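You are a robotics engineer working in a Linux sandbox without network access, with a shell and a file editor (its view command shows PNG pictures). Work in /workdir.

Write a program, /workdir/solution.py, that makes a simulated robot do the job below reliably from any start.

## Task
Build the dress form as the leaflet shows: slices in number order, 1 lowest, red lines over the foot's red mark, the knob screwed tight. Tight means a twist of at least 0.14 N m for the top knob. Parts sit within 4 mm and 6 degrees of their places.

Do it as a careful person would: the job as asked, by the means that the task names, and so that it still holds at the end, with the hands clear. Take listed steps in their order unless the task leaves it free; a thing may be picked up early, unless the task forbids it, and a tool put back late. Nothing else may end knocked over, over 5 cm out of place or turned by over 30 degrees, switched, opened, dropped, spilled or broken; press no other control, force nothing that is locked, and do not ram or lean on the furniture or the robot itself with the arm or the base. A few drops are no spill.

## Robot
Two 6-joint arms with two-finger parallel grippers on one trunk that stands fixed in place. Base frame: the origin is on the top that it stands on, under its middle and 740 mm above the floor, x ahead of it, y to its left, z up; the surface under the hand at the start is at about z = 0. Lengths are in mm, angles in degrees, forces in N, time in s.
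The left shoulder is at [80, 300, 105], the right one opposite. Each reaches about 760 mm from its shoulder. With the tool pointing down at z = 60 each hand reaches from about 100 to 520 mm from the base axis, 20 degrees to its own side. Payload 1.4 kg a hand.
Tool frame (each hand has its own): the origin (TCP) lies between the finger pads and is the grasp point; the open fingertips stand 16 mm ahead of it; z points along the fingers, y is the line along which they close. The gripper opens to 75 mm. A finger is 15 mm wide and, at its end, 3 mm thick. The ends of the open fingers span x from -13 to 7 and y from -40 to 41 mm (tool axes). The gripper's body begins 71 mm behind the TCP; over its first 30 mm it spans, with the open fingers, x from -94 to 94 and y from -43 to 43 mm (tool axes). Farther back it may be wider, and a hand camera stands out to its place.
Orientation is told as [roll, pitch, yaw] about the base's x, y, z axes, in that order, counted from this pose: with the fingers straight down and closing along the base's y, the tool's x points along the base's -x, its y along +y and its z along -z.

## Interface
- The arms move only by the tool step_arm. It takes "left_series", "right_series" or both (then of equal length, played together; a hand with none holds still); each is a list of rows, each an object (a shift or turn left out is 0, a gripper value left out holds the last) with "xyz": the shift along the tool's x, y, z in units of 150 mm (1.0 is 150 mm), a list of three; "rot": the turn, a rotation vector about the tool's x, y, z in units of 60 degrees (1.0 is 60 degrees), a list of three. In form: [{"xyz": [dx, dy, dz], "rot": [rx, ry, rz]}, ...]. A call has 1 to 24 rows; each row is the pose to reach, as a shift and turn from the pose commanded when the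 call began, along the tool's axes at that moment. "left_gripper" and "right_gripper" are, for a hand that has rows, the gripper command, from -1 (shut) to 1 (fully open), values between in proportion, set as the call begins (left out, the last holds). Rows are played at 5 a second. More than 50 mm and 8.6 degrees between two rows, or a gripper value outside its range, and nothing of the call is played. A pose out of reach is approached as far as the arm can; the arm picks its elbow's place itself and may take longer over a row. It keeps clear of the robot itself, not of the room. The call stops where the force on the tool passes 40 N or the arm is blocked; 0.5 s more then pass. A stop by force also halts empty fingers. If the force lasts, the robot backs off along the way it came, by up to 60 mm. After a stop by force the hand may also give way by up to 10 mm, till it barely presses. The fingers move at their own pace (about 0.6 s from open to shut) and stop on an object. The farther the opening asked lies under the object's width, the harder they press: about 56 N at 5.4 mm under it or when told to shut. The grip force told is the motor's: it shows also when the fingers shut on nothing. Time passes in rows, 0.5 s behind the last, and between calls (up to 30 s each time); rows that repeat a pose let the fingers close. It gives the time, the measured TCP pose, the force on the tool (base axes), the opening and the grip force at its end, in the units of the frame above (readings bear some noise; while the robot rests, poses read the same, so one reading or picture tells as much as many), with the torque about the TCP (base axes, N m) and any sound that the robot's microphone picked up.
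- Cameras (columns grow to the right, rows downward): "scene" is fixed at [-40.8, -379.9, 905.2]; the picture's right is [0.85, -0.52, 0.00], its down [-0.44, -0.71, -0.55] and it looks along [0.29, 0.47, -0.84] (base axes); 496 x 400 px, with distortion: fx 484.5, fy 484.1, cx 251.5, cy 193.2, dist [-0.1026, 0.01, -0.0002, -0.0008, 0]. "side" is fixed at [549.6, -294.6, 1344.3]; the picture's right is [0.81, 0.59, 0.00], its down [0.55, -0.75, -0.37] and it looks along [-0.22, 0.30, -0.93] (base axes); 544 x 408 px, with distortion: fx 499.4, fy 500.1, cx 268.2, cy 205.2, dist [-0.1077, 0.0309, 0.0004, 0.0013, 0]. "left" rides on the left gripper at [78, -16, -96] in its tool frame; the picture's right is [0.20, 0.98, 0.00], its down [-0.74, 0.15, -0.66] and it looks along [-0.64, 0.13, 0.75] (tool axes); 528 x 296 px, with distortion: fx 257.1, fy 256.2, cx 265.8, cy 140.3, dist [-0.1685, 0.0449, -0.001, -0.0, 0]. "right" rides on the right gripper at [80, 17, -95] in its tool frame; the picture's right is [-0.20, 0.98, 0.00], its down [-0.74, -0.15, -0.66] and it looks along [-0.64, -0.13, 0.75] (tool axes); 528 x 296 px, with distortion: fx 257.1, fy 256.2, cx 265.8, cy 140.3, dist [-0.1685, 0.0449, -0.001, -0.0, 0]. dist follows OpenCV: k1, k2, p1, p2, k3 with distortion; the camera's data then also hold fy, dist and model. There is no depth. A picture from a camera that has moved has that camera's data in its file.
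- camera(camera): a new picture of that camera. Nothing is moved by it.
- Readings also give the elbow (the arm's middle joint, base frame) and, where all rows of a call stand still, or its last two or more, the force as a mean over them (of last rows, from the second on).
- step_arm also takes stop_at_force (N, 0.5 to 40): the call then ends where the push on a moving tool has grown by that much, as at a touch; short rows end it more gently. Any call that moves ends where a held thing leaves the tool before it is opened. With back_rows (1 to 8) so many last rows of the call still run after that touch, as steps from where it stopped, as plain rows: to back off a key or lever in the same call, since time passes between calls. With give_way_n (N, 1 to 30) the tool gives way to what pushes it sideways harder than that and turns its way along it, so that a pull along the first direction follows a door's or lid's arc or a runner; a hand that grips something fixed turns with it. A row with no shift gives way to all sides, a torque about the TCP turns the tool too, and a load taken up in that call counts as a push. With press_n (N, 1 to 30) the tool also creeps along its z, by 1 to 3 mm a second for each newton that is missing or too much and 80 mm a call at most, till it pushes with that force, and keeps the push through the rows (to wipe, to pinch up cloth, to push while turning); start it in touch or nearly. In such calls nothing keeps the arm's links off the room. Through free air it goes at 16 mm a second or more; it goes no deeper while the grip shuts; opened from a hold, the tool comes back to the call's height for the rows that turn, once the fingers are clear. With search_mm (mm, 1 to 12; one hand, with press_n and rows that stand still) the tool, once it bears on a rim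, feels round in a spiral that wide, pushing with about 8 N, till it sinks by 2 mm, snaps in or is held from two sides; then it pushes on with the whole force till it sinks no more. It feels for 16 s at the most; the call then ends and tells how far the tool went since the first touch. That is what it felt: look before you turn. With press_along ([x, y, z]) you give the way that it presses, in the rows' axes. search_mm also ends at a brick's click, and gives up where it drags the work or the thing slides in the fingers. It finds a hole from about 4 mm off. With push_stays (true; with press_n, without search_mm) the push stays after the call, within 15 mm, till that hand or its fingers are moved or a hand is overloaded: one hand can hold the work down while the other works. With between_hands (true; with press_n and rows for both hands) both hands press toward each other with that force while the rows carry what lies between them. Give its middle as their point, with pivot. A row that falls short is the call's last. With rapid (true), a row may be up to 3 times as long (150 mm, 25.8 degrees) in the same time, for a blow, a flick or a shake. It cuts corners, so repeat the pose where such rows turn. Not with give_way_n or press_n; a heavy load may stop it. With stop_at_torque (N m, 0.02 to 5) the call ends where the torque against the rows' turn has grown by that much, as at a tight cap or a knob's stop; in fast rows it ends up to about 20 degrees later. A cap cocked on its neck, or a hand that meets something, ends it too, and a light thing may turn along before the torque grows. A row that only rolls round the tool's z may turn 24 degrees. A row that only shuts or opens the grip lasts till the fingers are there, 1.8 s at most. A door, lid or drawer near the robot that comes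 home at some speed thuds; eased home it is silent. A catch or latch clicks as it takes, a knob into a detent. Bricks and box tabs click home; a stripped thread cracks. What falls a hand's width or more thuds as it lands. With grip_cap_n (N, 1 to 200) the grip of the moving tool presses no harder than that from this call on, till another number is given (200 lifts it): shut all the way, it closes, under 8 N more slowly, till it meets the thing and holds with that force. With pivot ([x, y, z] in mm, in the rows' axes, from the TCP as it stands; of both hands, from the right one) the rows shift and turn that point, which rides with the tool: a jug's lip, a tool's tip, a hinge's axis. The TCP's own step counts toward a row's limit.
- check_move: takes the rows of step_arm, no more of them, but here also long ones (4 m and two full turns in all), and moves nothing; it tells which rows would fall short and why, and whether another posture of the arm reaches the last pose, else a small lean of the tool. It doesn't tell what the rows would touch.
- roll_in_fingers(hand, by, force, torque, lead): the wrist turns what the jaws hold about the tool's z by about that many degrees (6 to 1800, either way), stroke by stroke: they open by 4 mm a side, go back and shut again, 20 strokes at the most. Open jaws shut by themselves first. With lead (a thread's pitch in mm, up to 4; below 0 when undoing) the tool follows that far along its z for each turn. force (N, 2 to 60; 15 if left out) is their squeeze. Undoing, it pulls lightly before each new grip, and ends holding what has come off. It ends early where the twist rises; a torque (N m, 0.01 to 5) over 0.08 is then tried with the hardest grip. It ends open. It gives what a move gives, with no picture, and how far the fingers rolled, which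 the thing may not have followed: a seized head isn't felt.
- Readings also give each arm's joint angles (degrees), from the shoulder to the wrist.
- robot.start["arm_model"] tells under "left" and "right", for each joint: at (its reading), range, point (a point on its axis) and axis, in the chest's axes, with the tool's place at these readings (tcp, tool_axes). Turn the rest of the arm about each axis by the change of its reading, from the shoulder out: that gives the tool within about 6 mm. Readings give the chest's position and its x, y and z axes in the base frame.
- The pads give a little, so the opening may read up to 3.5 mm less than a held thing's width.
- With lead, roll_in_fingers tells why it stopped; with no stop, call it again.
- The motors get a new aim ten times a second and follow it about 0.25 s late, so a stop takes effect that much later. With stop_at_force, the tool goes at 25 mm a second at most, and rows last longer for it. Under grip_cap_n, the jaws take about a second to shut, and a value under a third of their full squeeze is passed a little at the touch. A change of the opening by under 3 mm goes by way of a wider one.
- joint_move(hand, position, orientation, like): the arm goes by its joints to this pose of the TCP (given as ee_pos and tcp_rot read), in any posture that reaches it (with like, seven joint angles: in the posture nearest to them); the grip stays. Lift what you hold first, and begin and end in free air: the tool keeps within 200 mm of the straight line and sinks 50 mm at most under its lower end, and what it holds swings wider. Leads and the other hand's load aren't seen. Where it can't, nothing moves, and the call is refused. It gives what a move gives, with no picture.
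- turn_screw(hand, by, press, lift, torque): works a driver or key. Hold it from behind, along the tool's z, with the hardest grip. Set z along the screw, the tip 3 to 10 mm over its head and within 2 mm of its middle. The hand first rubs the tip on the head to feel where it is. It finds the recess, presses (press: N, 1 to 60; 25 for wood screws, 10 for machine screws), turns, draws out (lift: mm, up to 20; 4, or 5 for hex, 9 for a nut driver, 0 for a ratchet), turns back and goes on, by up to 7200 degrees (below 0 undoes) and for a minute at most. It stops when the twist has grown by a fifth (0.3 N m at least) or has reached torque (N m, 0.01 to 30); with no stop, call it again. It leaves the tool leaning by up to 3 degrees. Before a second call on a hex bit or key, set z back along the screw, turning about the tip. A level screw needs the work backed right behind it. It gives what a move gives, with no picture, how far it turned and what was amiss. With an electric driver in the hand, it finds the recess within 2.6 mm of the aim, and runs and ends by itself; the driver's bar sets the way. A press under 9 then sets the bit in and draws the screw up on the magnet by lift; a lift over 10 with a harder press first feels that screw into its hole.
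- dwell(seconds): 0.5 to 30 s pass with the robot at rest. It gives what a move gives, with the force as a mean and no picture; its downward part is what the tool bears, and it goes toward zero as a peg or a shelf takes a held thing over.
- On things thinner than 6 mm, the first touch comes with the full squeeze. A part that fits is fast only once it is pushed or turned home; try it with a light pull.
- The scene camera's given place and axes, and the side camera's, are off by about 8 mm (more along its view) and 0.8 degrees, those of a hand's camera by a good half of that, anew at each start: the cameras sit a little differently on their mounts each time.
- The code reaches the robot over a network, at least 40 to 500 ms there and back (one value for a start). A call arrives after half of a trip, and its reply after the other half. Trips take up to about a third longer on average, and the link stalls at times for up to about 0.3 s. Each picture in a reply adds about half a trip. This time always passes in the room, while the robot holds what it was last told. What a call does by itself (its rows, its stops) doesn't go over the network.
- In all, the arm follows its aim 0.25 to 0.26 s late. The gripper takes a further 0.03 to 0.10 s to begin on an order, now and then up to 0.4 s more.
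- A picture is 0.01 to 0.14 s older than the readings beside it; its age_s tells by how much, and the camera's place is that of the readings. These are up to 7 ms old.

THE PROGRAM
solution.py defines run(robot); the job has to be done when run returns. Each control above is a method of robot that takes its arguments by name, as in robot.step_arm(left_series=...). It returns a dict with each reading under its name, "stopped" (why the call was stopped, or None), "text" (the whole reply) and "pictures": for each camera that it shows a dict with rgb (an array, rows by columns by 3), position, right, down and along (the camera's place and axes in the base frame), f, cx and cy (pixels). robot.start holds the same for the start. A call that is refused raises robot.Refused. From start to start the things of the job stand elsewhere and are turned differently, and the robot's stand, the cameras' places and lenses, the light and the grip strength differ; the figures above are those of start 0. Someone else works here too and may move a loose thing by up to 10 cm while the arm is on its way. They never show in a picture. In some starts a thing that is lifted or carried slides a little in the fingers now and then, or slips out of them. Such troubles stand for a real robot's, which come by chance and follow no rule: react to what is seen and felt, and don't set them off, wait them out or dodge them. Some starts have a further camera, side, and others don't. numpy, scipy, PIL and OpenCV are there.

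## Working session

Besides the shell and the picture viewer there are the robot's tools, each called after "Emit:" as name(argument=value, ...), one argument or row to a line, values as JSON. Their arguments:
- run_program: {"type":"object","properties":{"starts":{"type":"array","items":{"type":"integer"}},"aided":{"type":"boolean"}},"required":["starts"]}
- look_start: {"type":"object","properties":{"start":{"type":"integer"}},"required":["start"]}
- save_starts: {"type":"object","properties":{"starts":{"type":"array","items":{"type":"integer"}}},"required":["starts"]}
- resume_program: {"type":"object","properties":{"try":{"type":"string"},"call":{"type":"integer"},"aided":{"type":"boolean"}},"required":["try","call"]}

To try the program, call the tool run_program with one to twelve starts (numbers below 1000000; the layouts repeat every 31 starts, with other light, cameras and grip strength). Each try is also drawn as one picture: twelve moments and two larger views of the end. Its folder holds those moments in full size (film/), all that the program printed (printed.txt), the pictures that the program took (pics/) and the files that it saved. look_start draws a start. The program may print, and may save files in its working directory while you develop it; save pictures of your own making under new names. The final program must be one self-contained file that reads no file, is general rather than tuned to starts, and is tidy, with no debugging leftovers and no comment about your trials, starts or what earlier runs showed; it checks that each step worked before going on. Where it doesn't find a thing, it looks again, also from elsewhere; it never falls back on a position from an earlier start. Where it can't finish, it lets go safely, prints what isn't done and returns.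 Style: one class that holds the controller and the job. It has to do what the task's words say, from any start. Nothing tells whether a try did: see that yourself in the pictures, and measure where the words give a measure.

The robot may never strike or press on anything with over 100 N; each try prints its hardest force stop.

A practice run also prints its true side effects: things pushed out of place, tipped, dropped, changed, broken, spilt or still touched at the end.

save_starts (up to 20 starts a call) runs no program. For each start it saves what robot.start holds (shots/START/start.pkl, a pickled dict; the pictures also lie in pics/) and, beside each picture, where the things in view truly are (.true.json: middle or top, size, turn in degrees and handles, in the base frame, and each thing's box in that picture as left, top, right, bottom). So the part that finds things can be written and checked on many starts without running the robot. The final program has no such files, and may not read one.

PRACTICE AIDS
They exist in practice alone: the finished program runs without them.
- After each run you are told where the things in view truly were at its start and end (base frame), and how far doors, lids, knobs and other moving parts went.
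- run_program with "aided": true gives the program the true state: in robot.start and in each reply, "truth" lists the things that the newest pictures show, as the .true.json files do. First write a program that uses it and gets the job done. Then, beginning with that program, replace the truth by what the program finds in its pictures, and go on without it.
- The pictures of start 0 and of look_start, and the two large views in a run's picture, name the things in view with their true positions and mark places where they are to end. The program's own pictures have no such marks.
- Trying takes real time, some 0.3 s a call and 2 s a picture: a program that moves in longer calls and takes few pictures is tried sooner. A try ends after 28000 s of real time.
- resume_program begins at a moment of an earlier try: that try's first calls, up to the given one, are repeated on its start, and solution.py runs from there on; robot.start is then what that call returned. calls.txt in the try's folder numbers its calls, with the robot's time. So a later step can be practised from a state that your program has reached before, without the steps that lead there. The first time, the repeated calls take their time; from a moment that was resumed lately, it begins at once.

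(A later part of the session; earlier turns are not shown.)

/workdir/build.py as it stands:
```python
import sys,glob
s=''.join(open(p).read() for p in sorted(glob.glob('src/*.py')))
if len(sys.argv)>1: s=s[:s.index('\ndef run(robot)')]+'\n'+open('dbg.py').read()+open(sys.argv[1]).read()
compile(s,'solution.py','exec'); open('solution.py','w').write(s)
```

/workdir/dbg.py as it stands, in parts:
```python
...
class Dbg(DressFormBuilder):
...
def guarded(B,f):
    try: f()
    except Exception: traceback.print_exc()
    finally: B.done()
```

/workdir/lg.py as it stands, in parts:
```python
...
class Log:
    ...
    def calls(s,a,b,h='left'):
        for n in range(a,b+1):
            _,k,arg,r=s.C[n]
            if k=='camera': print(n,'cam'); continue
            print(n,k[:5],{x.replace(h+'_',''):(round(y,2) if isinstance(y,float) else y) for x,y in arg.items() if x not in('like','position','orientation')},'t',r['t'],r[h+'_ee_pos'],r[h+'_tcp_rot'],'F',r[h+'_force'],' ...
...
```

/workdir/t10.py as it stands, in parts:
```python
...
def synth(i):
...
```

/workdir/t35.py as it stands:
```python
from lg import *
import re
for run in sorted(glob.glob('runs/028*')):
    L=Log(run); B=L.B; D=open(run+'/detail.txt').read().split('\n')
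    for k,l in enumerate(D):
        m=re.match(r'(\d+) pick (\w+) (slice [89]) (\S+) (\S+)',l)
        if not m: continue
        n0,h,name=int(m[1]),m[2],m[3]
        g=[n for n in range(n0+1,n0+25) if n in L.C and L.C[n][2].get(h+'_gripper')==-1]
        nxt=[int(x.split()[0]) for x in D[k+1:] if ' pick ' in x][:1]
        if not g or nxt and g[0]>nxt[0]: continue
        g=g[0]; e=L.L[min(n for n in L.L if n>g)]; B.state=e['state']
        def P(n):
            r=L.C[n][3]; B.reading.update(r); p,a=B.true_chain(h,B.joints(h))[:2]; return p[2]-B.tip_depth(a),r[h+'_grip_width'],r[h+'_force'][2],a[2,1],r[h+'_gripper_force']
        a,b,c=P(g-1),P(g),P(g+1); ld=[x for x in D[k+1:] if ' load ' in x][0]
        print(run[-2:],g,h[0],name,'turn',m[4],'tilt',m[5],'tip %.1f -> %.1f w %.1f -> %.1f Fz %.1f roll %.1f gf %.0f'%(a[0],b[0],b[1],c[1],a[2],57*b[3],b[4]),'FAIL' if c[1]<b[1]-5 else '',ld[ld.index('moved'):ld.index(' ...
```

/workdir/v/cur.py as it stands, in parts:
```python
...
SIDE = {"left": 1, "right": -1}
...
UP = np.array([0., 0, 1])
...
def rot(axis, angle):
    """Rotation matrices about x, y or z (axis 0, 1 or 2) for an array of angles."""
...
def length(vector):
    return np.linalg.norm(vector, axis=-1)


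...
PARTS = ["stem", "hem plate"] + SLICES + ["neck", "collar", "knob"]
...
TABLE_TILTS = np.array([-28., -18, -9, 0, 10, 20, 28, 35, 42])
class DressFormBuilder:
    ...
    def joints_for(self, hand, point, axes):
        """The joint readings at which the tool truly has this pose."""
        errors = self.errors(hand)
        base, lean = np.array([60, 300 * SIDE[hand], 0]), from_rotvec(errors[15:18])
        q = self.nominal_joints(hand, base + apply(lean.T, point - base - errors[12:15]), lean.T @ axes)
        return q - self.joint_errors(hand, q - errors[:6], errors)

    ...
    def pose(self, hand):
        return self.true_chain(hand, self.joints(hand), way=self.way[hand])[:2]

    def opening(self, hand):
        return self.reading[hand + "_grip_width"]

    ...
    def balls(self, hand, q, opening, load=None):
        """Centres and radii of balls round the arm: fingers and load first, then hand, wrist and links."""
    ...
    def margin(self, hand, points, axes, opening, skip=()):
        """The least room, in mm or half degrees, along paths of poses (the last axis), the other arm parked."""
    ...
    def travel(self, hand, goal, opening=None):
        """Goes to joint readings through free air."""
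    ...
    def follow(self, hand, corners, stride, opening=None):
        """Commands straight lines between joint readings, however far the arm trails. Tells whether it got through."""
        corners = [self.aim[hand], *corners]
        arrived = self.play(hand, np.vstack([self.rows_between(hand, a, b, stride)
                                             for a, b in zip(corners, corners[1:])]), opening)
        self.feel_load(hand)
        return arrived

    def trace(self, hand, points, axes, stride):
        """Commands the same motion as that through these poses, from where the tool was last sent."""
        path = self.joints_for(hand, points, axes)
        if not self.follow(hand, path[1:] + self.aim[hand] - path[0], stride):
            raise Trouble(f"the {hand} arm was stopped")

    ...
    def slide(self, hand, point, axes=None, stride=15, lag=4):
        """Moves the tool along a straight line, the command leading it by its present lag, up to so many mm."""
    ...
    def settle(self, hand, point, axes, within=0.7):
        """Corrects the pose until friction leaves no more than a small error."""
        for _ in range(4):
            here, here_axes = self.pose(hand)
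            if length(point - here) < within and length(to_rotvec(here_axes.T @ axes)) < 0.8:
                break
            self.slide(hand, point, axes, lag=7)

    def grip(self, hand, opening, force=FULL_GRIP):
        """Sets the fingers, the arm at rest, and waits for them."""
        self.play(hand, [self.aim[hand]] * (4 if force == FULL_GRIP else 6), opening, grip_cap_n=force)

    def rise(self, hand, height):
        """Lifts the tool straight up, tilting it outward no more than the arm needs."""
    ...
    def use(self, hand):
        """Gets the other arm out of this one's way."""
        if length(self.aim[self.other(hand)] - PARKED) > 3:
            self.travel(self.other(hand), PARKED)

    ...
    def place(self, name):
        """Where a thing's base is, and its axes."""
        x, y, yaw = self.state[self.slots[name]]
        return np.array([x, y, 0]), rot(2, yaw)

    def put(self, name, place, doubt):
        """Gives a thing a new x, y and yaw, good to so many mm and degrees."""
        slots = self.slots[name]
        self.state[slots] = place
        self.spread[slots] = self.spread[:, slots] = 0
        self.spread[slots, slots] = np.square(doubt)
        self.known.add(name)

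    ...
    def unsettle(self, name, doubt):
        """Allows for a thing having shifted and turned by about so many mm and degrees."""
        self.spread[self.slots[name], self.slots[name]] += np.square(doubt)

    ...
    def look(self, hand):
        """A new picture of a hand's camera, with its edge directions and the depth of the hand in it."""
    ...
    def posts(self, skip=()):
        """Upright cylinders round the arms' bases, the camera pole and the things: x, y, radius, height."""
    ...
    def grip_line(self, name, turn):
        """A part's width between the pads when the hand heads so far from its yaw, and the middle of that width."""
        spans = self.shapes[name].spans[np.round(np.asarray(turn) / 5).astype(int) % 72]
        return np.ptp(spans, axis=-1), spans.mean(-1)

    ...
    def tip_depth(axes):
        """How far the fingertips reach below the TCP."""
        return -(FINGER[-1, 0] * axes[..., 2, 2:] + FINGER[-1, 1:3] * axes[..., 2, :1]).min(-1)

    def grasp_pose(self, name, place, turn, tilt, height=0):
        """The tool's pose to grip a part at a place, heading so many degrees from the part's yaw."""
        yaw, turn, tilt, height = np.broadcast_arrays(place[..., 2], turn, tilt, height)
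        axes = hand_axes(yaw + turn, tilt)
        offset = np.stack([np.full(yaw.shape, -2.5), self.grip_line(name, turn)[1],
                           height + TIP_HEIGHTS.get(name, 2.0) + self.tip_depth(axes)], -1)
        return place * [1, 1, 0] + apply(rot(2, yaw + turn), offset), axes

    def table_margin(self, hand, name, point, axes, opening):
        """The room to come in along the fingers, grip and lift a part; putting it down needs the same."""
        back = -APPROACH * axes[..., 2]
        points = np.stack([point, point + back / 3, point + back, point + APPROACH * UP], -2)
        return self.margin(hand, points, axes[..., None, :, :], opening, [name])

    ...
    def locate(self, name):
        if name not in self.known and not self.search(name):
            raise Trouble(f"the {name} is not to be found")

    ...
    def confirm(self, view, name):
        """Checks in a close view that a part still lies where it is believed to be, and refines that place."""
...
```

```bash
cd /workdir; sed -i "s#glob.glob('runs/028\*')#sum([glob.glob('runs/'+a+'*') for a in sys.argv[1:]],[])#" t35.py; python3 t35.py 020 021 022 2>&1 | cut -c1-150; cat runs/023*/printed.txt runs/024*/printed.txt | cut -c1-260; cat v/t10.txt
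```

```text
t1 423 l slice 8 turn 180 tilt 10.0 tip 2.5 -> 3.3 w 49.6 -> 48.5 Fz 1.4 roll 0.0 gf 58  moved [0.2 1.2 0.9] [ 4.5 -0.2 -0.7] 
t1 443 l slice 8 turn 0 tilt 35.0 tip 2.5 -> 2.1 w 49.8 -> 49.8 Fz 2.6 roll -0.2 gf 57  moved [-1.1 -1.   0.2] [ 1.2  0.1 -0.3] 
t1 467 l slice 9 turn 180 tilt 10.0 tip 2.7 -> 2.7 w 40.6 -> 40.6 Fz 1.7 roll -0.1 gf 57  moved [-1.1 -0.3 -0.1] [-1.5 -0.1  0.1] 
t1 485 l slice 9 turn 0 tilt 35.0 tip 2.5 -> 2.6 w 40.3 -> 40.3 Fz 1.6 roll 0.1 gf 57  moved [-1.7  1.1 -0.8] [ 0.4  0.3 -0.2] 
24 400 l slice 8 turn 180 tilt 20.0 tip 2.2 -> 3.3 w 49.4 -> 49.4 Fz 0.4 roll -0.3 gf 54  moved [-1.   0.1 -0.5] [ 1.1 -0.6 -0.5] 
24 419 l slice 8 turn 0 tilt 35.0 tip 2.2 -> 3.7 w 49.0 -> 49.0 Fz 3.8 roll -0.7 gf 54  moved [-3.9 -1.4  1.1] [-1.9 -0.2  1.5] 
24 446 l slice 9 turn 0 tilt 0.0 tip 2.8 -> 3.5 w 40.5 -> 40.5 Fz 2.3 roll -0.1 gf 54  moved [ 0.1 -0.5 -0.7] [-0.8  0.4  0.1] 
24 465 l slice 9 turn 0 tilt 35.0 tip 2.3 -> 4.9 w 39.3 -> 39.3 Fz 0.2 roll 0.1 gf 54  moved [-1.3  0.6 -1.8] [-3.5  0.2  2.9] 
t6 676 l slice 8 turn 180 tilt 20.0 tip 2.4 -> 3.2 w 49.5 -> 49.5 Fz 4.6 roll 0.1 gf 53  moved [-0.5 -1.1 -1.3] [ 2.2 -0.2 -1.2] 
t6 697 r slice 8 turn 0 tilt 38.0 tip 2.4 -> 5.5 w 48.4 -> 48.4 Fz 0.7 roll -0.3 gf 53  moved [-2.7 -0.3  0.1] [-2.9 -0.9  2.1] 
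t6 775 l slice 9 turn 315 tilt 35.0 tip 2.9 -> 5.4 w 37.8 -> 74.5 Fz 1.0 roll -0.5 gf 53  moved [ 0.5  1.3 -0.9] [-0.7  0.   0.4] 
t6 794 r slice 9 turn 0 tilt 38.0 tip 2.6 -> 2.9 w 39.8 -> 39.8 Fz 0.9 roll 0.1 gf 54  moved [ 0.5  1.3 -0.9] [-0.7  0.   0.4] 
t6 816 l slice 9 turn 315 tilt 0.0 tip 3.4 -> 6.6 w 39.0 -> 74.9 Fz 0.8 roll 0.2 gf 54  moved [-0.4  2.8  1.1] [ 4.3 -0.3 24.6] 
t6 834 l slice 9 turn 330 tilt 10.0 tip 2.8 -> 3.2 w 41.0 -> 41.0 Fz 1.6 roll 0.3 gf 55  moved [-0.4  2.8  1.1] [ 4.3 -0.3 24.6] 
t6 855 r slice 9 turn 0 tilt 44.0 tip 2.8 -> 2.5 w 39.8 -> 39.8 Fz -0.5 roll 0.2 gf 54  moved [ 0.8  3.8 -1.2] [-0.4 -0.3 -0.5] 
t7 364 l slice 8 turn 180 tilt 38.0 tip 1.5 -> 3.0 w 48.9 -> 48.9 Fz 0.7 roll -0.2 gf 60  moved [-0.1  0.7 -1.1] [ 2.7 -0.2 -1.4] 
t7 389 r slice 9 turn 15 tilt 20.0 tip 2.9 -> 7.3 w 37.8 -> 37.5 Fz 1.5 roll 0.6 gf 60  moved [-5.3  2.4  2.4] [-4.8  0.3 -9.5] 
t7 408 l slice 9 turn 180 tilt 38.0 tip 2.4 -> 2.2 w 39.7 -> 39.7 Fz 0.3 roll -0.1 gf 60  moved [-0.4 -0.8  0.3] [ 1.5 -0.3 -0.4] 
Traceback (most recent call last):
  File "/workdir/t35.py", line 4, in <module>
    L=Log(run); B=L.B; D=open(run+'/detail.txt').read().split('\n')
  File "/workdir/lg.py", line 7, in __init__
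    s.run=run; s.L={e['n']:e for e in pickle.load(open(run+'/log.pkl','rb'))}; s.C={c[0]:c for c in pickle.load(open(run+'/calls.pkl','rb'))}
                                                  ~~~~^^^^^^^^^^^^^^^^^^^^^
FileNotFoundError: [Errno 2] No such file or directory: 'runs/021_start10/log.pkl'
  !call 64 stopped in row 4 (left hand): the held thing left the tool; the comman []
Traceback (most recent call last):
  File "solution.py", line 1851, in guarded
    try: f()
         ~^^
  File "solution.py", line 1857, in go
    B.pick(h,name,0,20.); B.put_down(h,np.array([452.,375,108]))
    ~~~~~~^^^^^^^^^^^^^^
  File "solution.py", line 1825, in pick
    def pick(s,*a): s.say('pick',*a,s.state[s.slots[a[1]]]); s.picks=getattr(s,'picks',0)+1; return DressFormBuilder.pick(s,*a)
                                                                                                    ~~~~~~~~~~~~~~~~~~~~~^^^^^^
  File "solution.py", line 1480, in pick
    raise Trouble(f"the fingers missed the {name}")
<run_path>.Trouble: the fingers missed the slice 9
picks/blocks  calls 66 t 107.4 twists []
picks/blocks  calls 469 t 646.3 twists []
(2, 20) 17.6:2.0/40.4>1.9/40.4 17.8:-0.0/41.0>0.1/41.0 18.2:0.1/40.8>0.1/40.8 18.1:-0.2/41.0>-0.5/41.0 17.9:-0.0/41.0>-0.1/41.0
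(0, 20) 17.7:0.9/40.6>0.9/40.6 17.7:-0.2/41.0>0.0/41.0 17.7:-0.0/40.8>0.4/40.8 17.3:0.2/41.0>0.1/41.0 17.0:1.3/40.6>1.3/40.6
(-2, 20) 17.3:0.3/40.7>0.3/40.7 17.6:0.0/41.0>0.0/41.0 17.5:0.3/40.7>0.3/40.7 17.3:-0.2/41.0>-0.2/41.0 17.6:-0.5/41.0>-0.4/41.0
(2, 35) 17.8:-0.1/40.7>-0.1/40.7 18.1:-0.0/40.7>-0.0/40.7 18.0:2.4/39.5>2.4/39.5 17.6:0.4/40.4>0.4/40.4 17.8:1.2/40.0>1.2/40.0
(0, 35) 17.4:0.0/40.6>0.0/40.6 17.9:-0.1/40.6>-0.1/40.6 17.8:0.2/40.6>0.2/40.6 17.3:-0.1/40.6>-0.1/40.6 17.2:2.3/39.3>2.3/39.3
(-2, 35) 17.3:0.4/40.4>0.4/40.4 17.6:-0.2/40.6>-0.2/40.6 17.7:1.5/40.0>1.5/40.0 17.2:-0.2/40.6>-0.2/40.6 17.4:1.5/39.9>1.5/39.9
(-2, 200) 17.4:-0.1/40.0>-0.1/40.0 17.3:0.4/40.3>0.4/40.3 17.5:0.4/39.8>0.4/39.6 17.2:0.7/39.6>0.7/39.6 17.3:0.1/39.8>0.1/39.8
(0, 200) 17.7:0.9/39.4>0.9/39.4 17.6:7.3/35.8>7.3/35.8 17.7:0.7/39.9>0.7/39.9 17.6:0.4/39.6>0.4/39.6 17.5:0.4/39.9>0.4/39.9
0 l r 331 moved 0 turned -110  [l 0 -80] [l 0 -30] arc 13 32 32 L> 32 32 R> 32 L> 32 32 32 R> 32 32 R> 32 32 32 32 26s
1 r r 388 moved 0 turned 35  [r 0 35] arc 13 L> 35 L> 41 38 L(2)> 35 L> 35 L> 35 R/165> 35 35 R> 35 L> 35 35 35 32 35 34s
2 l r 356 moved 0 turned 24  [l 0 24] arc 13 32 32 32 L> 32 32 L> 32 R> 32 R> 32 R> 32 L> 32 L> 32 R> 38 35 R> 38 43s
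3 l r 273 moved 0 turned 44  [l 0 44s] arc 13 32 32 32 L> 32 L> 32 L> 32 R> 32 R> 32 L> 32 32 R> 32 32 32 32 32s
4 l r 334 moved 0 turned -50  [l 0 -50] arc 13 35 32 L> 35 35 L> 35 35 L> 35 35 R> 35 35 L> 35 32 32 32 27s
5 l r 207 moved 57 turned 0  [l 57 0s] arc 11 38 35 R> 38 L> 38 L> 38 L> 38 R> 38 L> 38 38 L> 38 38 35 R> 35 41 44s
6 r r 390 moved 86 turned 0  [r 86 0] arc 13 L> 41 32 35 L> 35 35 L> 41 35 R> 35 L> 35 L> 35 38 35 32 35 25s
7 l r 370 moved 0 turned 119  [l 0 98s] [l 0 21] arc 13 35 32 35 35 35 L> 35 R> 35 L> 32 L> 35 35 R/15> 35 44 32 32 36s
8 l r 286 moved 0 turned 60  [l 0 40] [l 0 20] arc 13 32 32 R> 32 32 L> 32 L> 32 32 R> 32 32 R> 32 32 32 32 32 26s
9 r r 358 moved 0 turned 0  arc 13 32 L> 32 L> 32 L> 32 L/195> 35 L> 32 L> 32 R> 32 R> 32 L> 32 L> 32 32 32 32 36s
10 l r 259 moved 0 turned -64  [l 0 -40] [l 0 -24] arc 13 35 32 32 35 35 35 L/330(-1)> 35 L> 35 R> 35 L/210> 35 L> 35 32 32 32 25s
11 l r 377 moved 0 turned -125  [l 0 -98s] [l 0 -27] arc 13 35 32 R> 35 35 R> 35 L> 35 R> 32 R> 35 35 35 32 32 32 32 29s
12 l r 257 moved 100 turned -67  [l 100 -40] [l 0 -27] arc 13 35 32 L> 35 L/165> 35 L> 35 L> 35 35 R> 35 35 35 35 32 32 32 32s
13 l r 287 moved 0 turned -43  [l 0 -43s] arc 13 32 32 32 32 L/345> 32 32 32 L> 32 32 32 L/45> 32 32 32 32 15s
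14 l r 321 moved 0 turned 0  arc 13 32 32 32 L> 35 L> 35 L> 35 R> 35 R> 44 R> 35 R> 35 32 32 R> 44 32 35s
15 r r 326 moved 0 turned 37  [r 0 37] arc 13 44 L> 32 R> 32 L/345> 32 R> 32 L> 32 L> 32 32 32 L> 41 L> 32 32 38 32 32s
16 l r 386 moved 0 turned 32  [l 0 32] arc 13 35 32 35 35 32 L> 35 L/300> 35 L/135> 35 R> 35 L> 35 35 35 41 R> 44 27s
17 l r 383 moved 0 turned 30  [l 0 30] arc 13 35 32 R> 35 35 R> 35 L> 35 35 R> 35 R> 35 R> 35 R/210(-8)> 35 32 R> 41 32 35s
18 l r 285 moved 0 turned -43  [l 0 -43s] arc 13 32 32 R> 41 L> 32 32 L> 32 44 38 L> 32 L> 32 R> 32 32 R> 41 35 30s
19 l r 304 moved 0 turned 0  arc 13 32 32 38 L/195(3)> 38 R> 38 L> 38 L> 38 R/195> 38 38 L> 38 38 32 32 44 23s
20 r r 365 moved 0 turned 49  [r 0 49s] arc 13 35 L> 32 R> 32 32 L> 32 L> 35 L> 32 R> 32 R> 35 L> 38 44 32 32 38 34s
21 r r 349 moved 0 turned 0  arc 12 38 L> 38 35 L> 35 L> 35 L> 35 R> 35 35 R> 35 38 L> 35 32 32 32 23s
22 l r 288 moved 0 turned 0  arc 13 32 32 R> 41 32 L> 32 L> 32 32 R> 44 R> 32 R> 38 L> 32 32 32 32 28s
23 l r 392 moved 69 turned -80  [l 69 -80] arc 13 35 L> 35 38 L> 38 38 35 38 R> 38 L> 38 L> 38 38 35 35 38 32s
24 l r 257 moved 73 turned 0  [l 73 0] arc 13 35 32 32 32 L> 32 L> 32 R> 32 R> 32 R> 32 L> 32 L> 32 32 32 32 37s
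25 l r 308 moved 0 turned 36  [l 0 36] arc 13 32 32 32 L/345> 32 R> 32 L> 32 32 R> 41 38 32 L/195> 32 32 32 38 27s
26 l r 307 moved 0 turned 51  [l 0 51s] arc 13 32 32 R> 32 32 R/210> 32 L> 32 R> 32 R> 41 R> 32 L> 32 32 32 32 32 34s
27 l r 369 moved 0 turned 25  [l 0 25] arc 13 L> 35 32 35 L> 35 R> 35 L> 32 R> 32 R> 41 R> 35 L> 32 32 32 32 R> 35 46s
28 l r 350 moved 0 turned 38  [l 0 38] arc 13 32 41 R> 38 32 L/210(-7)> 32 L> 32 32 44 R> 32 32 R> 32 32 32 32 23s
29 l r 316 moved 0 turned 35  [l 0 35] arc 13 32 32 32 32 R/150> 32 L> 32 R> 32 R> 35 R> 32 R> 32 R/315> 35 32 32 32 30s
30 r r 356 moved 0 turned 25  [r 0 25] arc 13 L> 44 38 L> 32 L> 44 32 L> 41 R> 32 R> 32 32 L> 32 L> 32 32 32 32 29s
```

```bash
cd /workdir; cat > d6.py <<'E'
def run(robot):
    B=Dbg(robot,'/workdir/runs/028_start33/snap_slice9_459.pkl'); h,name='left','slice 9'
    def go():
        B.use(h); out={}
        for tilt,turn in ((10,0),(20,0),(10,0),(20,15),(10,0),(20,0),(20,30),(10,0),(20,0)):
            for forces in ((20,),(32,),(45,),(20,200),(200,)):
                def goal(back):
                    p,a=B.grasp_pose(name,B.state[B.slots[name]],turn,tilt); return p-back*a[:,2],a
                try:
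                    B.locate(name)
                    if not out: B.travel(h,B.joints_for(h,*goal(60)),70)
                    B.slide(h,*goal(28)); B.unsettle(name,[2,2,12]); B.confirm(B.look(h),name); B.slide(h,*goal(0),stride=8); B.settle(h,*goal(0),within=1.0)
                    z=lambda:B.pose(h)[0][2]-B.tip_depth(B.pose(h)[1])
                    z0=z(); here=B.pose(h)
                    for f in forces: B.grip(h,0,f)
                    w0,z1=B.opening(h),z(); low=B.aim[h].copy()
                    B.rise(h,B.pose(h)[0][2]+25); w1=B.opening(h)
                    out.setdefault(forces,[]).append('%+.1f %.1f>%.1f'%(z1-z0,w0,w1))
                    if w1>30: B.follow(h,[low],6)
                    B.grip(h,70)
                    if turn: B.put(name,B.state[B.slots[name]]+[0,0,turn*0.8],[2,2,12])
                except Trouble as e: out.setdefault(forces,[]).append(str(e)[:30]); B.grip(h,70)
        for f in out: print(f,' | '.join(out[f]))
    B.robot.stops=9
    guarded(B,go)
E
python3 build.py d6.py
```

```text
(no output)
```

Emit:
resume_program(
  try="028_start33",
  call=459,
  aided=true,
)

```text
start 33: the program ran to its end; ended at 1247 s after 333 calls; force stops 0; side effects: none; picture: runs/030_start33/film.png
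truly, at the start (base frame, mm): dress form foot middle [306.0, 42.0, 125.0], turned -86.0 degrees; turned stem middle [209.0, -56.0, 16.0], turned 96.0 degrees; hem plate middle [407.0, 298.0, 5.0], turned -71.0 degrees; number one slice middle [354.0, -91.0, 9.0], turned 10.0 degrees; number two slice middle [422.0, 81.0, 9.0], turned 93.0 degrees; number three slice middle [149.0, 64.0, 9.0], turned -104.0 degrees; number four slice middle [240.0, 242.0, 9.0], turned 176.0 degrees; number five slice middle [202.0, -128.0, 9.0], turned -171.0 degrees; number six slice middle [448.0, -133.0, 9.0], turned -93.0 degrees; number seven slice middle [197.0, -247.0, 9.0], turned -14.0 degrees; number eight slice middle [349.0, 207.0, 9.0], turned 179.0 degrees; number nine slice middle [240.0, 163.0, 9.0], turned -23.0 degrees; pale neck middle [443.0, -236.0, 9.0], turned 103.0 degrees; brass collar middle [504.0, -59.0, 5.0], turned -14.0 degrees; top knob middle [570.0, -235.0, 14.0], turned -64.0 degrees; peg rail middle [330.0, -326.0, 22.0], turned 0.0 degrees
truly, at the end (base frame, mm): dress form foot middle [308.0, 45.0, 125.0], turned -123.0 degrees; number one slice middle [310.0, 44.0, 69.0], turned -123.0 degrees; number two slice middle [309.0, 45.0, 86.0], turned -123.0 degrees; number three slice middle [309.0, 44.0, 103.0], turned -123.0 degrees; number four slice middle [308.0, 45.0, 120.0], turned -122.0 degrees; number five slice middle [308.0, 46.0, 137.0], turned -123.0 degrees; number six slice middle [305.0, 47.0, 154.0], turned -123.0 degrees; number seven slice middle [306.0, 46.0, 171.0], turned -123.0 degrees; number eight slice middle [307.0, 46.0, 188.0], turned -125.0 degrees; number nine slice middle [228.0, 223.0, 9.0], turned 56.0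 degrees; pale neck middle [443.0, -236.0, 9.0], turned 103.0 degrees; brass collar middle [504.0, -59.0, 5.0], turned -14.0 degrees; top knob middle [570.0, -235.0, 14.0], turned -64.0 degrees; folded yellow t-shirt middle [316.0, 501.0, 30.0], turned -89.0 degrees; folded blue t-shirt middle [321.0, 506.0, 10.0], turned -91.0 degrees; reel stand base middle [310.0, -640.0, 9.0], turned -90.0 degrees
(20,) +0.1 40.7>20.5 | +0.4 40.7>40.7 | +0.8 39.9>22.0 | +0.8 40.7>18.6 | +0.4 40.3>22.0 | +0.1 40.7>22.4 | +1.9 39.1>20.9 | -0.1 40.7>21.7 | +0.7 40.7>23.2
(32,) +0.2 40.3>9.5 | -0.5 40.7>40.7 | +1.2 39.9>17.9 | +1.9 39.5>11.4 | +0.7 40.3>9.1 | +0.2 40.7>39.9 | a pose is out of the left arm' | +0.3 40.3>39.9 | +0.8 40.3>8.7
(45,) +0.4 40.7>40.7 | +0.7 39.9>0.0 | +0.1 40.3>40.3 | +3.3 38.0>38.0 | +0.0 40.3>40.3 | +0.1 39.9>39.9 | a pose is out of the left arm' | +0.3 39.9>39.9 | +0.4 40.3>40.3
(20, 200) +0.7 40.3>39.9 | -0.0 39.9>39.9 | +0.5 40.3>40.3 | +1.2 39.5>39.5 | +0.3 39.9>39.9 | +2.0 39.1>0.0 | a pose is out of the left arm' | +0.5 39.9>39.9 | -0.1 40.3>0.0
(200,) +1.1 39.9>39.9 | +2.0 39.5>0.0 | +0.8 39.9>39.9 | +4.6 37.6>37.2 | +0.4 40.3>40.3 | +0.7 40.3>40.3 | a pose is out of the left arm' | +0.1 39.9>39.9 | +1.8 39.5>0.0
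picks/blocks  calls 792 t 1246.6 twists []
```

```bash
cd /workdir; cat > d6.py <<'E'
def run(robot):
    B=Dbg(robot,'/workdir/runs/028_start33/snap_slice9_459.pkl'); h,name='left','slice 9'
    def go():
        B.use(h); out={}
        for tilt in (10,20,10,20,0,0,28,28,15,15):
            for v in ((20,0,1),(45,0,1),(45,0,0),(45,2,0),(200,0,1),(20,2,0)):
                force,up,slow=v
                def goal(back):
                    p,a=B.grasp_pose(name,B.state[B.slots[name]],0,tilt,up); return p-back*a[:,2],a
                try:
                    B.locate(name)
                    if not out: B.travel(h,B.joints_for(h,*goal(60)),70)
                    B.slide(h,*goal(28)); B.unsettle(name,[2,2,5]); B.confirm(B.look(h),name); B.slide(h,*goal(0),stride=8); B.settle(h,*goal(0),within=1.0)
                    z=lambda:B.pose(h)[0][2]-B.tip_depth(B.pose(h)[1])
                    z0=z(); B.grip(h,0,force)
                    w0,z1=B.opening(h),z(); low=B.aim[h].copy()
                    if slow:
                        p,a=B.pose(h); B.trace(h,p+np.arange(9.)[:,None]*UP,np.array([a]*9),3)
                    B.rise(h,B.pose(h)[0][2]+25); w1=B.opening(h)
                    out.setdefault(v,[]).append('%+.1f %.1f>%.0f'%(z1-z0,w0,w1))
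                    if w1>30: B.follow(h,[low],6)
                    B.grip(h,70)
                except Trouble as e: out.setdefault(v,[]).append(str(e)[:12]); B.grip(h,70)
        for f in out: print(f,' | '.join(out[f]))
    B.robot.stops=9
    guarded(B,go)
E
python3 build.py d6.py
```

```text
(no output)
```

Emit:
resume_program(
  try="028_start33",
  call=459,
  aided=true,
)

```text
start 33: the program ran to its end; ended at 1527 s after 535 calls; force stops 0; side effects: none; picture: runs/031_start33/film.png
truly, at the start (base frame, mm): dress form foot middle [306.0, 42.0, 125.0], turned -86.0 degrees; turned stem middle [209.0, -56.0, 16.0], turned 96.0 degrees; hem plate middle [407.0, 298.0, 5.0], turned -71.0 degrees; number one slice middle [354.0, -91.0, 9.0], turned 10.0 degrees; number two slice middle [422.0, 81.0, 9.0], turned 93.0 degrees; number three slice middle [149.0, 64.0, 9.0], turned -104.0 degrees; number four slice middle [240.0, 242.0, 9.0], turned 176.0 degrees; number five slice middle [202.0, -128.0, 9.0], turned -171.0 degrees; number six slice middle [448.0, -133.0, 9.0], turned -93.0 degrees; number seven slice middle [197.0, -247.0, 9.0], turned -14.0 degrees; number eight slice middle [349.0, 207.0, 9.0], turned 179.0 degrees; number nine slice middle [240.0, 163.0, 9.0], turned -23.0 degrees; pale neck middle [443.0, -236.0, 9.0], turned 103.0 degrees; brass collar middle [504.0, -59.0, 5.0], turned -14.0 degrees; top knob middle [570.0, -235.0, 14.0], turned -64.0 degrees; peg rail middle [330.0, -326.0, 22.0], turned 0.0 degrees
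truly, at the end (base frame, mm): dress form foot middle [321.0, 34.0, 125.0], turned -141.0 degrees; turned stem middle [321.0, 34.0, 36.0], turned 89.0 degrees; hem plate middle [320.0, 34.0, 56.0], turned -18.0 degrees; number one slice middle [321.0, 33.0, 69.0], turned -143.0 degrees; number two slice middle [321.0, 33.0, 86.0], turned -143.0 degrees; number three slice middle [321.0, 33.0, 103.0], turned -143.0 degrees; number four slice middle [320.0, 34.0, 120.0], turned -141.0 degrees; number five slice middle [320.0, 35.0, 137.0], turned -144.0 degrees; number six slice middle [318.0, 37.0, 154.0], turned -143.0 degrees; number seven slice middle [319.0, 36.0, 171.0], turned -145.0 degrees; number eight slice middle [319.0, 35.0, 188.0], turned -144.0 degrees; number nine slice middle [257.0, 155.0, 9.0], turned 8.0 degrees; pale neck middle [443.0, -236.0, 9.0], turned 103.0 degrees; brass collar middle [504.0, -59.0, 5.0], turned -14.0 degrees; top knob middle [570.0, -235.0, 14.0], turned -64.0 degrees; folded yellow t-shirt middle [316.0, 501.0, 30.0], turned -89.0 degrees
(20, 0, 1) +0.3 40.7>18 | +1.4 40.3>17 | -3.7 39.1>20 | -0.8 41.0>41 | -24.1 40.7>40 | +0.7 40.7>18 | -0.1 40.7>40 | -0.2 41.0>41 | +1.3 40.3>16 | -0.0 40.7>16
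(45, 0, 1) +1.9 38.8>38 | -0.7 40.7>41 | +0.0 39.1>39 | +3.0 38.4>0 | +0.4 40.3>40 | +1.3 40.3>40 | -0.0 40.3>40 | +0.2 40.3>40 | +3.1 38.8>39 | +2.2 38.8>39
(45, 0, 0) +1.6 39.1>39 | +2.2 39.1>39 | +0.4 39.5>40 | +0.0 39.9>40 | -0.1 40.7>41 | +0.6 40.7>41 | +1.0 39.9>40 | +0.4 39.9>40 | +2.0 39.5>39 | +2.4 39.1>39
(45, 2, 0) +1.2 38.0>38 | +2.3 38.8>0 | +1.8 38.0>38 | +1.1 38.8>0 | +3.8 36.5>36 | +1.4 38.4>38 | +0.4 38.8>39 | +0.3 38.8>39 | +3.7 37.2>37 | +1.3 38.0>38
(200, 0, 1) +0.1 39.9>40 | -0.1 40.7>41 | +1.4 39.5>40 | -0.1 40.3>40 | +0.7 40.3>40 | +0.5 40.7>41 | +1.3 39.1>39 | +0.3 39.9>40 | +2.4 39.1>0 | +0.4 39.5>40
(20, 2, 0) +0.2 40.3>22 | +2.0 38.0>27 | +0.4 39.5>21 | -0.7 39.9>22 | -1.3 40.7>23 | -0.8 40.7>23 | +0.2 39.5>39 | -0.1 39.9>40 | -0.9 39.9>19 | -0.4 39.5>20
picks/blocks  calls 994 t 1527.1 twists []
```

```bash
cd /workdir; sed -e 's/(slice \[89\])/(slice [1-7])/' -e "s/if not m: continue/if not m or int(m[4])%180==0: continue/" t35.py > t36.py; python3 t36.py 020 022 028 | cut -c1-150; python3 - <<'E'
from lg import *
for r,a,b,h in(('12',220,227,'left'),('42',238,243,'right'),('40',176,183,'left'),('33',316,323,'right'),('48',405,411,'left'),('49',486,496,'left')):
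    L=Log('028_start'+r); print(r); L.calls(a,b,h)
E
```

```text
t1 285 r slice 5 turn 165 tilt -18.0 tip 3.4 -> 3.2 w 43.8 -> 43.8 Fz 5.2 roll -0.2 gf 57  moved [ 0.2 -0.5 -0.7] [-2.9 -0.4  3.5] 
10 300 l slice 4 turn 135 tilt 0.0 tip 1.9 -> 1.9 w 0.0 -> 74.6 Fz 1.2 roll 0.1 gf 46  moved [ 1.1 -0.5  0.1] [ 0.1 -0.3  0.2] 
t6 604 l slice 7 turn 330 tilt 0.0 tip 2.9 -> 2.7 w 52.6 -> 52.6 Fz 2.5 roll -0.1 gf 54  moved [-9.3  0.9 -4.4] [-7.4  0.3 19.5] 
10 267 l slice 5 turn 330 tilt -9.0 tip 2.1 -> 2.0 w 43.9 -> 43.9 Fz -0.2 roll 0.1 gf 16  moved [-1.4  0.5 -0.2] [-2.4 -0.5 19.2] 
35 274 l slice 4 turn 135 tilt -9.0 tip 2.7 -> 2.7 w 44.4 -> 44.2 Fz 2.1 roll 0.1 gf 16  moved [-11.9   1.1  -2.7] [-7.2 -0.1 35.4] 
36 384 l slice 6 turn 225 tilt 42.0 tip 1.7 -> 1.8 w 64.1 -> 64.1 Fz 0.9 roll -0.1 gf 18  moved [ 0.5  1.1 -0.1] [-1.4  0.2 -2.1] 
39 235 l slice 3 turn 330 tilt 10.0 tip 1.4 -> 2.1 w 54.0 -> 52.6 Fz 1.6 roll 0.2 gf 16  moved [-1.   2.5  1.4] [ 5.9 -1.4 22.5] 
t6 389 l slice 7 turn 330 tilt 0.0 tip 3.0 -> 2.9 w 59.7 -> 59.7 Fz 2.4 roll -0.0 gf 16  moved [-1.3  1.2 -1.5] [-1.8  0.   4.3] 
12 207 l slice 2 turn 165 tilt -18.0 tip 2.6 -> 2.5 w 57.8 -> 56.9 Fz 4.2 roll -0.3 gf 20  moved [ 0.6 -1.   0.7] [-2.3  0.5  4.6] 
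44 206 l slice 3 turn 345 tilt 0.0 tip 2.4 -> 2.4 w 54.0 -> 53.5 Fz -0.7 roll 0.3 gf 16  moved [-1.8  1.5 -0.1] [ 0.9 -0.8  7.7] 
46 252 r slice 3 turn 150 tilt -9.0 tip 1.4 -> 3.1 w 57.0 -> 53.9 Fz 2.5 roll -0.1 gf 15  moved [-2.5  0.2  1.7] [-4.6  0.9 15.2] 
47 255 l slice 5 turn 300 tilt 0.0 tip 2.7 -> 2.7 w 59.2 -> 59.2 Fz 7.0 roll 0.1 gf 16  moved [ 0.5  0.3 -0.5] [-0.2  0.3  0.7] 
47 298 r slice 6 turn 225 tilt 20.0 tip 2.6 -> 2.6 w 64.8 -> 64.8 Fz 1.2 roll -0.0 gf 16  moved [0.5 0.6 0.4] [-0.   0.  -0.1] 
12
220 cam
221 step_ {} t 485.5 [222.1, 354.1, 19.7] [-1.1, -34.6, -50.3] F [-1.8, 1.6, 4.1] w 74.7 
222 step_ {'gripper': -1.0, 'grip_cap_n': 200} t 487.3 [223.6, 355.4, 19.4] [-0.6, -34.6, -50.4] F [-1.6, 1.8, 0.9] w 55.0 
223 step_ {} t 489.3 [223.0, 354.8, 78.2] [-1.0, -34.6, -50.1] F [-0.1, 0.1, -1.6] w 56.4 
224 cam
225 step_ {} t 496.6 [223.5, 355.5, 79.6] [-0.6, -34.5, -50.2] F [0.7, 0.4, 0.0] w 0.0 stopped in row 1 (left hand): the held thing left the tool; the commanded pose is now the measured one
226 step_ {} t 501.4 [243.1, 614.6, 350.7] [0.0, -54.8, 59.5] F [-1.8, -1.3, -2.9] w 0.0 
227 joint {'hand': 'left'} t 502.4 [242.9, 615.8, 352.1] [-0.1, -54.9, 59.7] F [-1.1, 0.2, -0.9] w 0.0 
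42
238 step_ {} t 418.9 [156.7, 168.7, 21.7] [0.5, -19.7, 105.8] F [-0.5, 0.0, 2.2] w 74.9 
239 step_ {'gripper': -1.0, 'grip_cap_n': 200} t 420.5 [156.8, 169.4, 21.8] [0.5, -19.8, 105.8] F [0.6, -0.8, 0.3] w 52.5 
240 step_ {} t 422.4 [157.2, 168.1, 76.4] [0.7, -19.4, 105.7] F [0.0, 1.0, -0.6] w 42.6 
241 cam
242 step_ {} t 425.9 [157.8, 168.2, 80.9] [0.6, -19.5, 105.6] F [-0.5, -1.1, -0.5] w 0.0 stopped in row 1 (right hand): the held thing left the tool; the commanded pose is now the measured one
243 step_ {} t 427.1 [146.4, 87.9, 124.3] [0.8, -19.6, 86.5] F [0.7, 2.6, 0.8] w 0.0 
40
176 step_ {} t 384.7 [373.7, 283.9, 19.6] [3.0, -19.3, -69.0] F [-0.9, -0.3, 5.2] w 74.9 
177 step_ {} t 386.0 [373.6, 284.7, 19.5] [2.9, -19.6, -69.1] F [-2.3, 0.9, 3.4] w 74.8 
178 step_ {} t 387.3 [373.7, 284.5, 19.7] [3.0, -19.7, -68.9] F [-0.3, 0.4, 3.8] w 74.9 
179 step_ {'gripper': -1.0, 'grip_cap_n': 200} t 389.1 [375.0, 283.7, 19.5] [3.3, -20.3, -69.1] F [-0.4, -0.4, 3.7] w 55.0 
180 step_ {} t 391.3 [374.4, 283.8, 77.5] [2.8, -20.0, -68.9] F [-0.8, -0.2, -1.0] w 55.0 
181 cam
182 step_ {} t 395.9 [430.8, -34.3, 84.1] [1.8, -22.1, -92.1] F [-1.6, 0.6, -0.5] w 0.0 stopped in row 13 (left hand): the held thing left the tool; the commanded pose is now the measured one
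183 step_ {} t 401.5 [244.5, 616.3, 350.7] [0.3, -54.9, 59.6] F [1.6, 0.1, 2.2] w 0.0 
33
316 step_ {'gripper': 0.88} t 543.6 [450.9, -172.8, 66.5] [-0.4, -39.5, 90.2] F [-2.6, 0.2, -1.8] w 70.3 
317 cam
318 step_ {} t 545.5 [451.9, -150.7, 40.1] [-0.6, -40.3, 90.4] F [-0.2, -0.3, 0.6] w 70.3 
319 cam
320 step_ {} t 547.5 [453.4, -135.6, 17.5] [-0.1, -40.0, 90.1] F [0.8, -0.6, 1.4] w 69.9 
321 step_ {'gripper': -1.0, 'grip_cap_n': 200} t 549.1 [454.3, -135.6, 17.6] [-0.3, -39.8, 90.1] F [-0.5, -0.5, 0.9] w 50.9 
322 step_ {} t 551.8 [454.4, -136.6, 74.5] [0.1, -39.6, 89.8] F [0.0, 0.4, 0.4] w 0.0 stopped in row 6 (right hand): the held thing left the tool; the commanded pose is now the measured one
323 step_ {} t 555.4 [333.5, -106.6, 155.8] [-1.0, -16.6, -3.8] F [2.6, 1.3, 1.1] w 0.0 
48
405 step_ {} t 696.9 [360.4, 154.9, 16.3] [-0.8, -1.5, 25.2] F [-1.2, -0.1, -0.3] w 75.2 
406 step_ {} t 697.9 [361.3, 153.0, 17.2] [-1.0, -1.7, 25.6] F [-0.3, 0.2, -0.1] w 75.2 
407 step_ {'gripper': -1.0, 'grip_cap_n': 20} t 701.4 [362.9, 152.5, 19.3] [-1.3, -2.3, 25.7] F [-0.5, 0.4, 1.8] w 50.4 
408 step_ {} t 703.2 [361.2, 153.0, 75.2] [-0.8, -1.8, 25.6] F [-0.2, 0.1, -1.4] w 46.4 
409 cam
410 step_ {} t 706.3 [338.0, 217.0, 82.1] [0.0, -6.1, -25.2] F [-2.6, 0.6, -1.5] w 34.4 stopped in row 10 (left hand): the held thing left the tool; the commanded pose is now the measured one
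411 step_ {} t 707.7 [339.8, 216.8, 112.5] [0.0, -6.0, -25.1] F [1.0, -0.9, -0.3] w 13.6 
49
486 cam
487 step_ {} t 948.2 [462.7, -139.6, 28.3] [2.3, -42.4, -45.3] F [-1.8, 1.9, 0.9] w 47.6 
488 step_ {} t 949.4 [463.3, -138.5, 28.1] [2.6, -42.4, -45.6] F [-0.7, 0.8, -0.7] w 47.6 
489 step_ {} t 950.6 [464.1, -138.0, 28.1] [2.7, -42.2, -45.5] F [-0.3, -0.5, 1.1] w 47.6 
490 step_ {} t 951.8 [464.0, -138.0, 28.0] [2.7, -42.2, -45.5] F [-1.5, 0.1, 1.4] w 47.6 
491 step_ {} t 952.9 [463.9, -138.1, 28.0] [2.7, -42.2, -45.5] F [-0.6, 0.1, 1.6] w 47.6 
492 step_ {'gripper': -1.0, 'grip_cap_n': 200} t 954.8 [465.1, -136.2, 27.6] [2.9, -41.9, -45.5] F [-1.4, 1.7, 0.9] w 28.8 
493 step_ {} t 956.7 [465.4, -136.7, 86.1] [2.9, -42.0, -45.6] F [-1.3, 1.8, -1.6] w 0.0 
494 step_ {} t 960.5 [466.6, -134.7, 85.4] [2.9, -41.8, -45.4] F [-3.2, 3.2, -0.3] w 0.0 stopped in row 1 (left hand): the held thing left the tool; the commanded pose is now the measured one
495 step_ {} t 961.8 [467.3, -134.7, 120.2] [2.8, -42.6, -45.4] F [0.5, -1.0, -0.6] w 0.0 
496 step_ {} t 970.2 [305.1, 598.3, 341.0] [0.2, -54.0, 50.9] F [1.0, 0.3, -1.4] w 0.0 
```

```bash
cd /workdir; cat > t37.py <<'E'
from t10 import *
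np.set_printoptions(precision=0)
def why(B,hand,name,place,turn,tilt,op,shift=0):
    p,a=B.grasp_pose(name,place,turn,tilt); p=p+shift*rot(2,place[2]+turn)[:,0]; out=[]
    for P in (p,p-20*a[:,2],p-60*a[:,2],p+60*UP):
        q=B.joints_for(hand,P,a); c,r=B.balls(hand,q,op); posts=B.posts([name])
        d=np.hypot(np.maximum(length(c[:,None,:2]-posts[:,:2])-posts[:,2],0),np.maximum(c[:,None,2]-posts[:,3],0))-r[:,None]; d[-9:,:6]=99
        i,j=np.unravel_index(d.argmin(),d.shape); out.append('%.0f[b%d p%d %.0f]'%(B.margin(hand,P[None],a[None],op,[name]),i,j,d.min()))
    return ' '.join(out)
for i,name in((17,'slice 9'),(28,'slice 2'),(10,'slice 5')):
    B,T=synth(i); B.known-=set(PARTS[:PARTS.index(name)]); place=T[name]; print(i,name,place,{n:T[n][:2].round() for n in B.known if length(T[n][:2]-place[:2])<130})
    TT=np.array([-42,-35,*TABLE_TILTS,50,58])
    for extra,shift in((18,0),(10,0),(10,15),(10,-15),(10,25),(10,-25)):
        R=[]
        for hand in SIDE:
            for turn in range(0,360,15):
                w=B.grip_line(name,turn)[0]
                if w<67:
                    p,a=B.grasp_pose(name,place,turn,TT); m=B.table_margin(hand,name,p+shift*rot(2,place[2]+turn)[:,0],a,min(w+extra,75)); R.append((m.max().round(),hand,turn,TT[m.argmax()],min(w+extra,75)))
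        for m,hand,turn,tilt,op in sorted(R)[::-1][:2]: print('  ',extra,shift,m,hand,turn,tilt,why(B,hand,name,place,turn,tilt,op,shift))
E
python3 t37.py; grep -ln "check_move" *.py
```

```text
17 slice 9 [145. 265. -87.] {'slice 9': array([145., 265.])}
   18 0 -3.0 right 225 50.0 -3[b1 p1 -3] 6[b1 p1 6] 31[b1 p1 31] 7[b1 p0 7]
   18 0 -4.0 right 45 -42.0 -4[b15 p1 -4] 1[b13 p1 1] 13[b13 p1 22] 2[b13 p0 2]
   10 0 -3.0 right 225 50.0 -3[b1 p1 -3] 6[b1 p1 6] 31[b1 p1 31] 7[b1 p0 7]
   10 0 -3.0 right 210 50.0 -3[b7 p1 -3] 4[b1 p1 4] 22[b1 p1 22] -1[b1 p0 -1]
   10 15 3.0 right 45 -35.0 3[b13 p1 3] 10[b13 p1 11] 16[b13 p1 32] 7[b14 p1 16]
   10 15 -5.0 left 45 -42.0 -4[b13 p1 2] -1[b13 p1 12] -5[b46 p13 -5] -5[b14 p1 16]
   10 -15 2.0 right 210 42.0 2[b7 p1 2] 11[b1 p1 11] 30[b1 p1 30] 15[b1 p0 15]
   10 -15 -0.0 right 195 42.0 -0[b7 p1 -0] 6[b5 p1 6] 19[b1 p1 19] 9[b1 p0 9]
   10 25 9.0 right 45 -35.0 9[b13 p1 10] 12[b13 p1 19] 18[b13 p1 40] 9[b14 p1 21]
   10 25 -1.0 left 30 -42.0 -1[b13 p1 6] 2[b13 p1 13] 4[b46 p13 4] -1[b14 p1 17]
   10 -25 8.0 right 210 42.0 8[b7 p1 8] 17[b1 p1 17] 37[b1 p1 37] 19[b0 p1 19]
   10 -25 2.0 right 195 42.0 2[b7 p1 2] 9[b5 p1 9] 24[b1 p1 24] 17[b0 p1 17]
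28 slice 2 [410. 242. -54.] {'slice 4': array([295., 197.]), 'slice 2': array([410., 242.]), 'collar': array([418., 146.])}
   18 0 46.0 left 15 10.0 46[b20 p10 46] 49[b13 p19 49] 56[b13 p19 63] 54[b13 p19 68]
   18 0 44.0 left 345 10.0 44[b19 p19 44] 48[b14 p19 48] 48[b14 p19 66] 47[b13 p19 65]
   10 0 47.0 left 15 10.0 47[b20 p10 47] 51[b13 p19 51] 56[b13 p19 64] 54[b13 p19 69]
   10 0 47.0 left 0 10.0 47[b19 p19 47] 51[b13 p19 51] 52[b13 p19 66] 51[b13 p19 68]
   10 15 46.0 left 345 10.0 46[b19 p19 46] 50[b13 p19 50] 47[b13 p19 66] 46[b13 p19 67]
   10 15 45.0 left 0 28.0 45[b16 p10 45] 51[b17 p19 54] 63[b13 p19 63] 71[b14 p10 73]
   10 -15 47.0 left 345 10.0 47[b20 p19 47] 52[b14 p19 52] 48[b14 p19 70] 47[b14 p19 69]
   10 -15 45.0 left 0 10.0 45[b19 p19 45] 48[b13 p19 48] 53[b13 p19 65] 52[b13 p19 66]
   10 25 42.0 left 345 20.0 42[b18 p10 42] 51[b13 p19 51] 60[b13 p19 65] 59[b13 p19 69]
   10 25 36.0 left 0 28.0 36[b16 p10 36] 47[b14 p10 47] 65[b13 p19 65] 67[b14 p10 67]
   10 -25 48.0 left 345 10.0 48[b20 p19 48] 55[b14 p19 55] 48[b14 p19 73] 48[b14 p19 71]
   10 -25 45.0 left 0 10.0 45[b19 p19 45] 48[b14 p19 48] 54[b13 p19 66] 53[b13 p19 66]
10 slice 5 [148. 372.  18.] {'slice 5': array([148., 372.])}
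   18 0 0.0 left 15 -42.0 2[b0 p2 4] 6[b25 p11 16] 2[b25 p11 41] 0[b1 p2 17]
   18 0 -1.0 left 330 -9.0 2[b30 p0 2] 1[b46 p13 4] -1[b45 p13 -1] 9[b45 p13 9]
   10 0 0.0 left 15 -42.0 2[b0 p2 5] 6[b0 p2 18] 2[b25 p11 42] 0[b1 p2 18]
   10 0 -1.0 left 330 -9.0 2[b30 p0 2] 1[b46 p13 4] -1[b45 p13 -1] 9[b45 p13 9]
   10 15 8.0 left 300 -35.0 8[b13 p0 8] 11[b13 p0 11] 16[b13 p0 22] 8[b13 p0 8]
   10 15 6.0 left 45 -18.0 6[b0 p2 6] 10[b0 p2 10] 21[b0 p2 25] 15[b0 p2 17]
   10 -15 -1.0 left 330 -9.0 -1[b23 p0 -1] 1[b23 p0 1] 8[b21 p0 8] 1[b21 p0 1]
   10 -15 -5.0 left 30 -42.0 -5[b4 p2 -5] -3[b0 p2 -3] 5[b0 p2 21] 0[b1 p2 13]
   10 25 12.0 left 45 -28.0 12[b0 p2 12] 20[b0 p2 20] 13[b0 p2 38] 12[b0 p2 21]
   10 25 11.0 left 300 -28.0 11[b13 p0 11] 15[b13 p0 15] 20[b13 p0 25] 11[b13 p0 11]
   10 -25 -8.0 left 30 -42.0 -8[b6 p2 -8] -4[b2 p2 -4] 7[b0 p2 13] -5[b0 p0 4]
   10 -25 -9.0 left 330 -9.0 -9[b23 p0 -9] -7[b23 p0 -7] 0[b21 p0 0] -7[b21 p0 -7]
```

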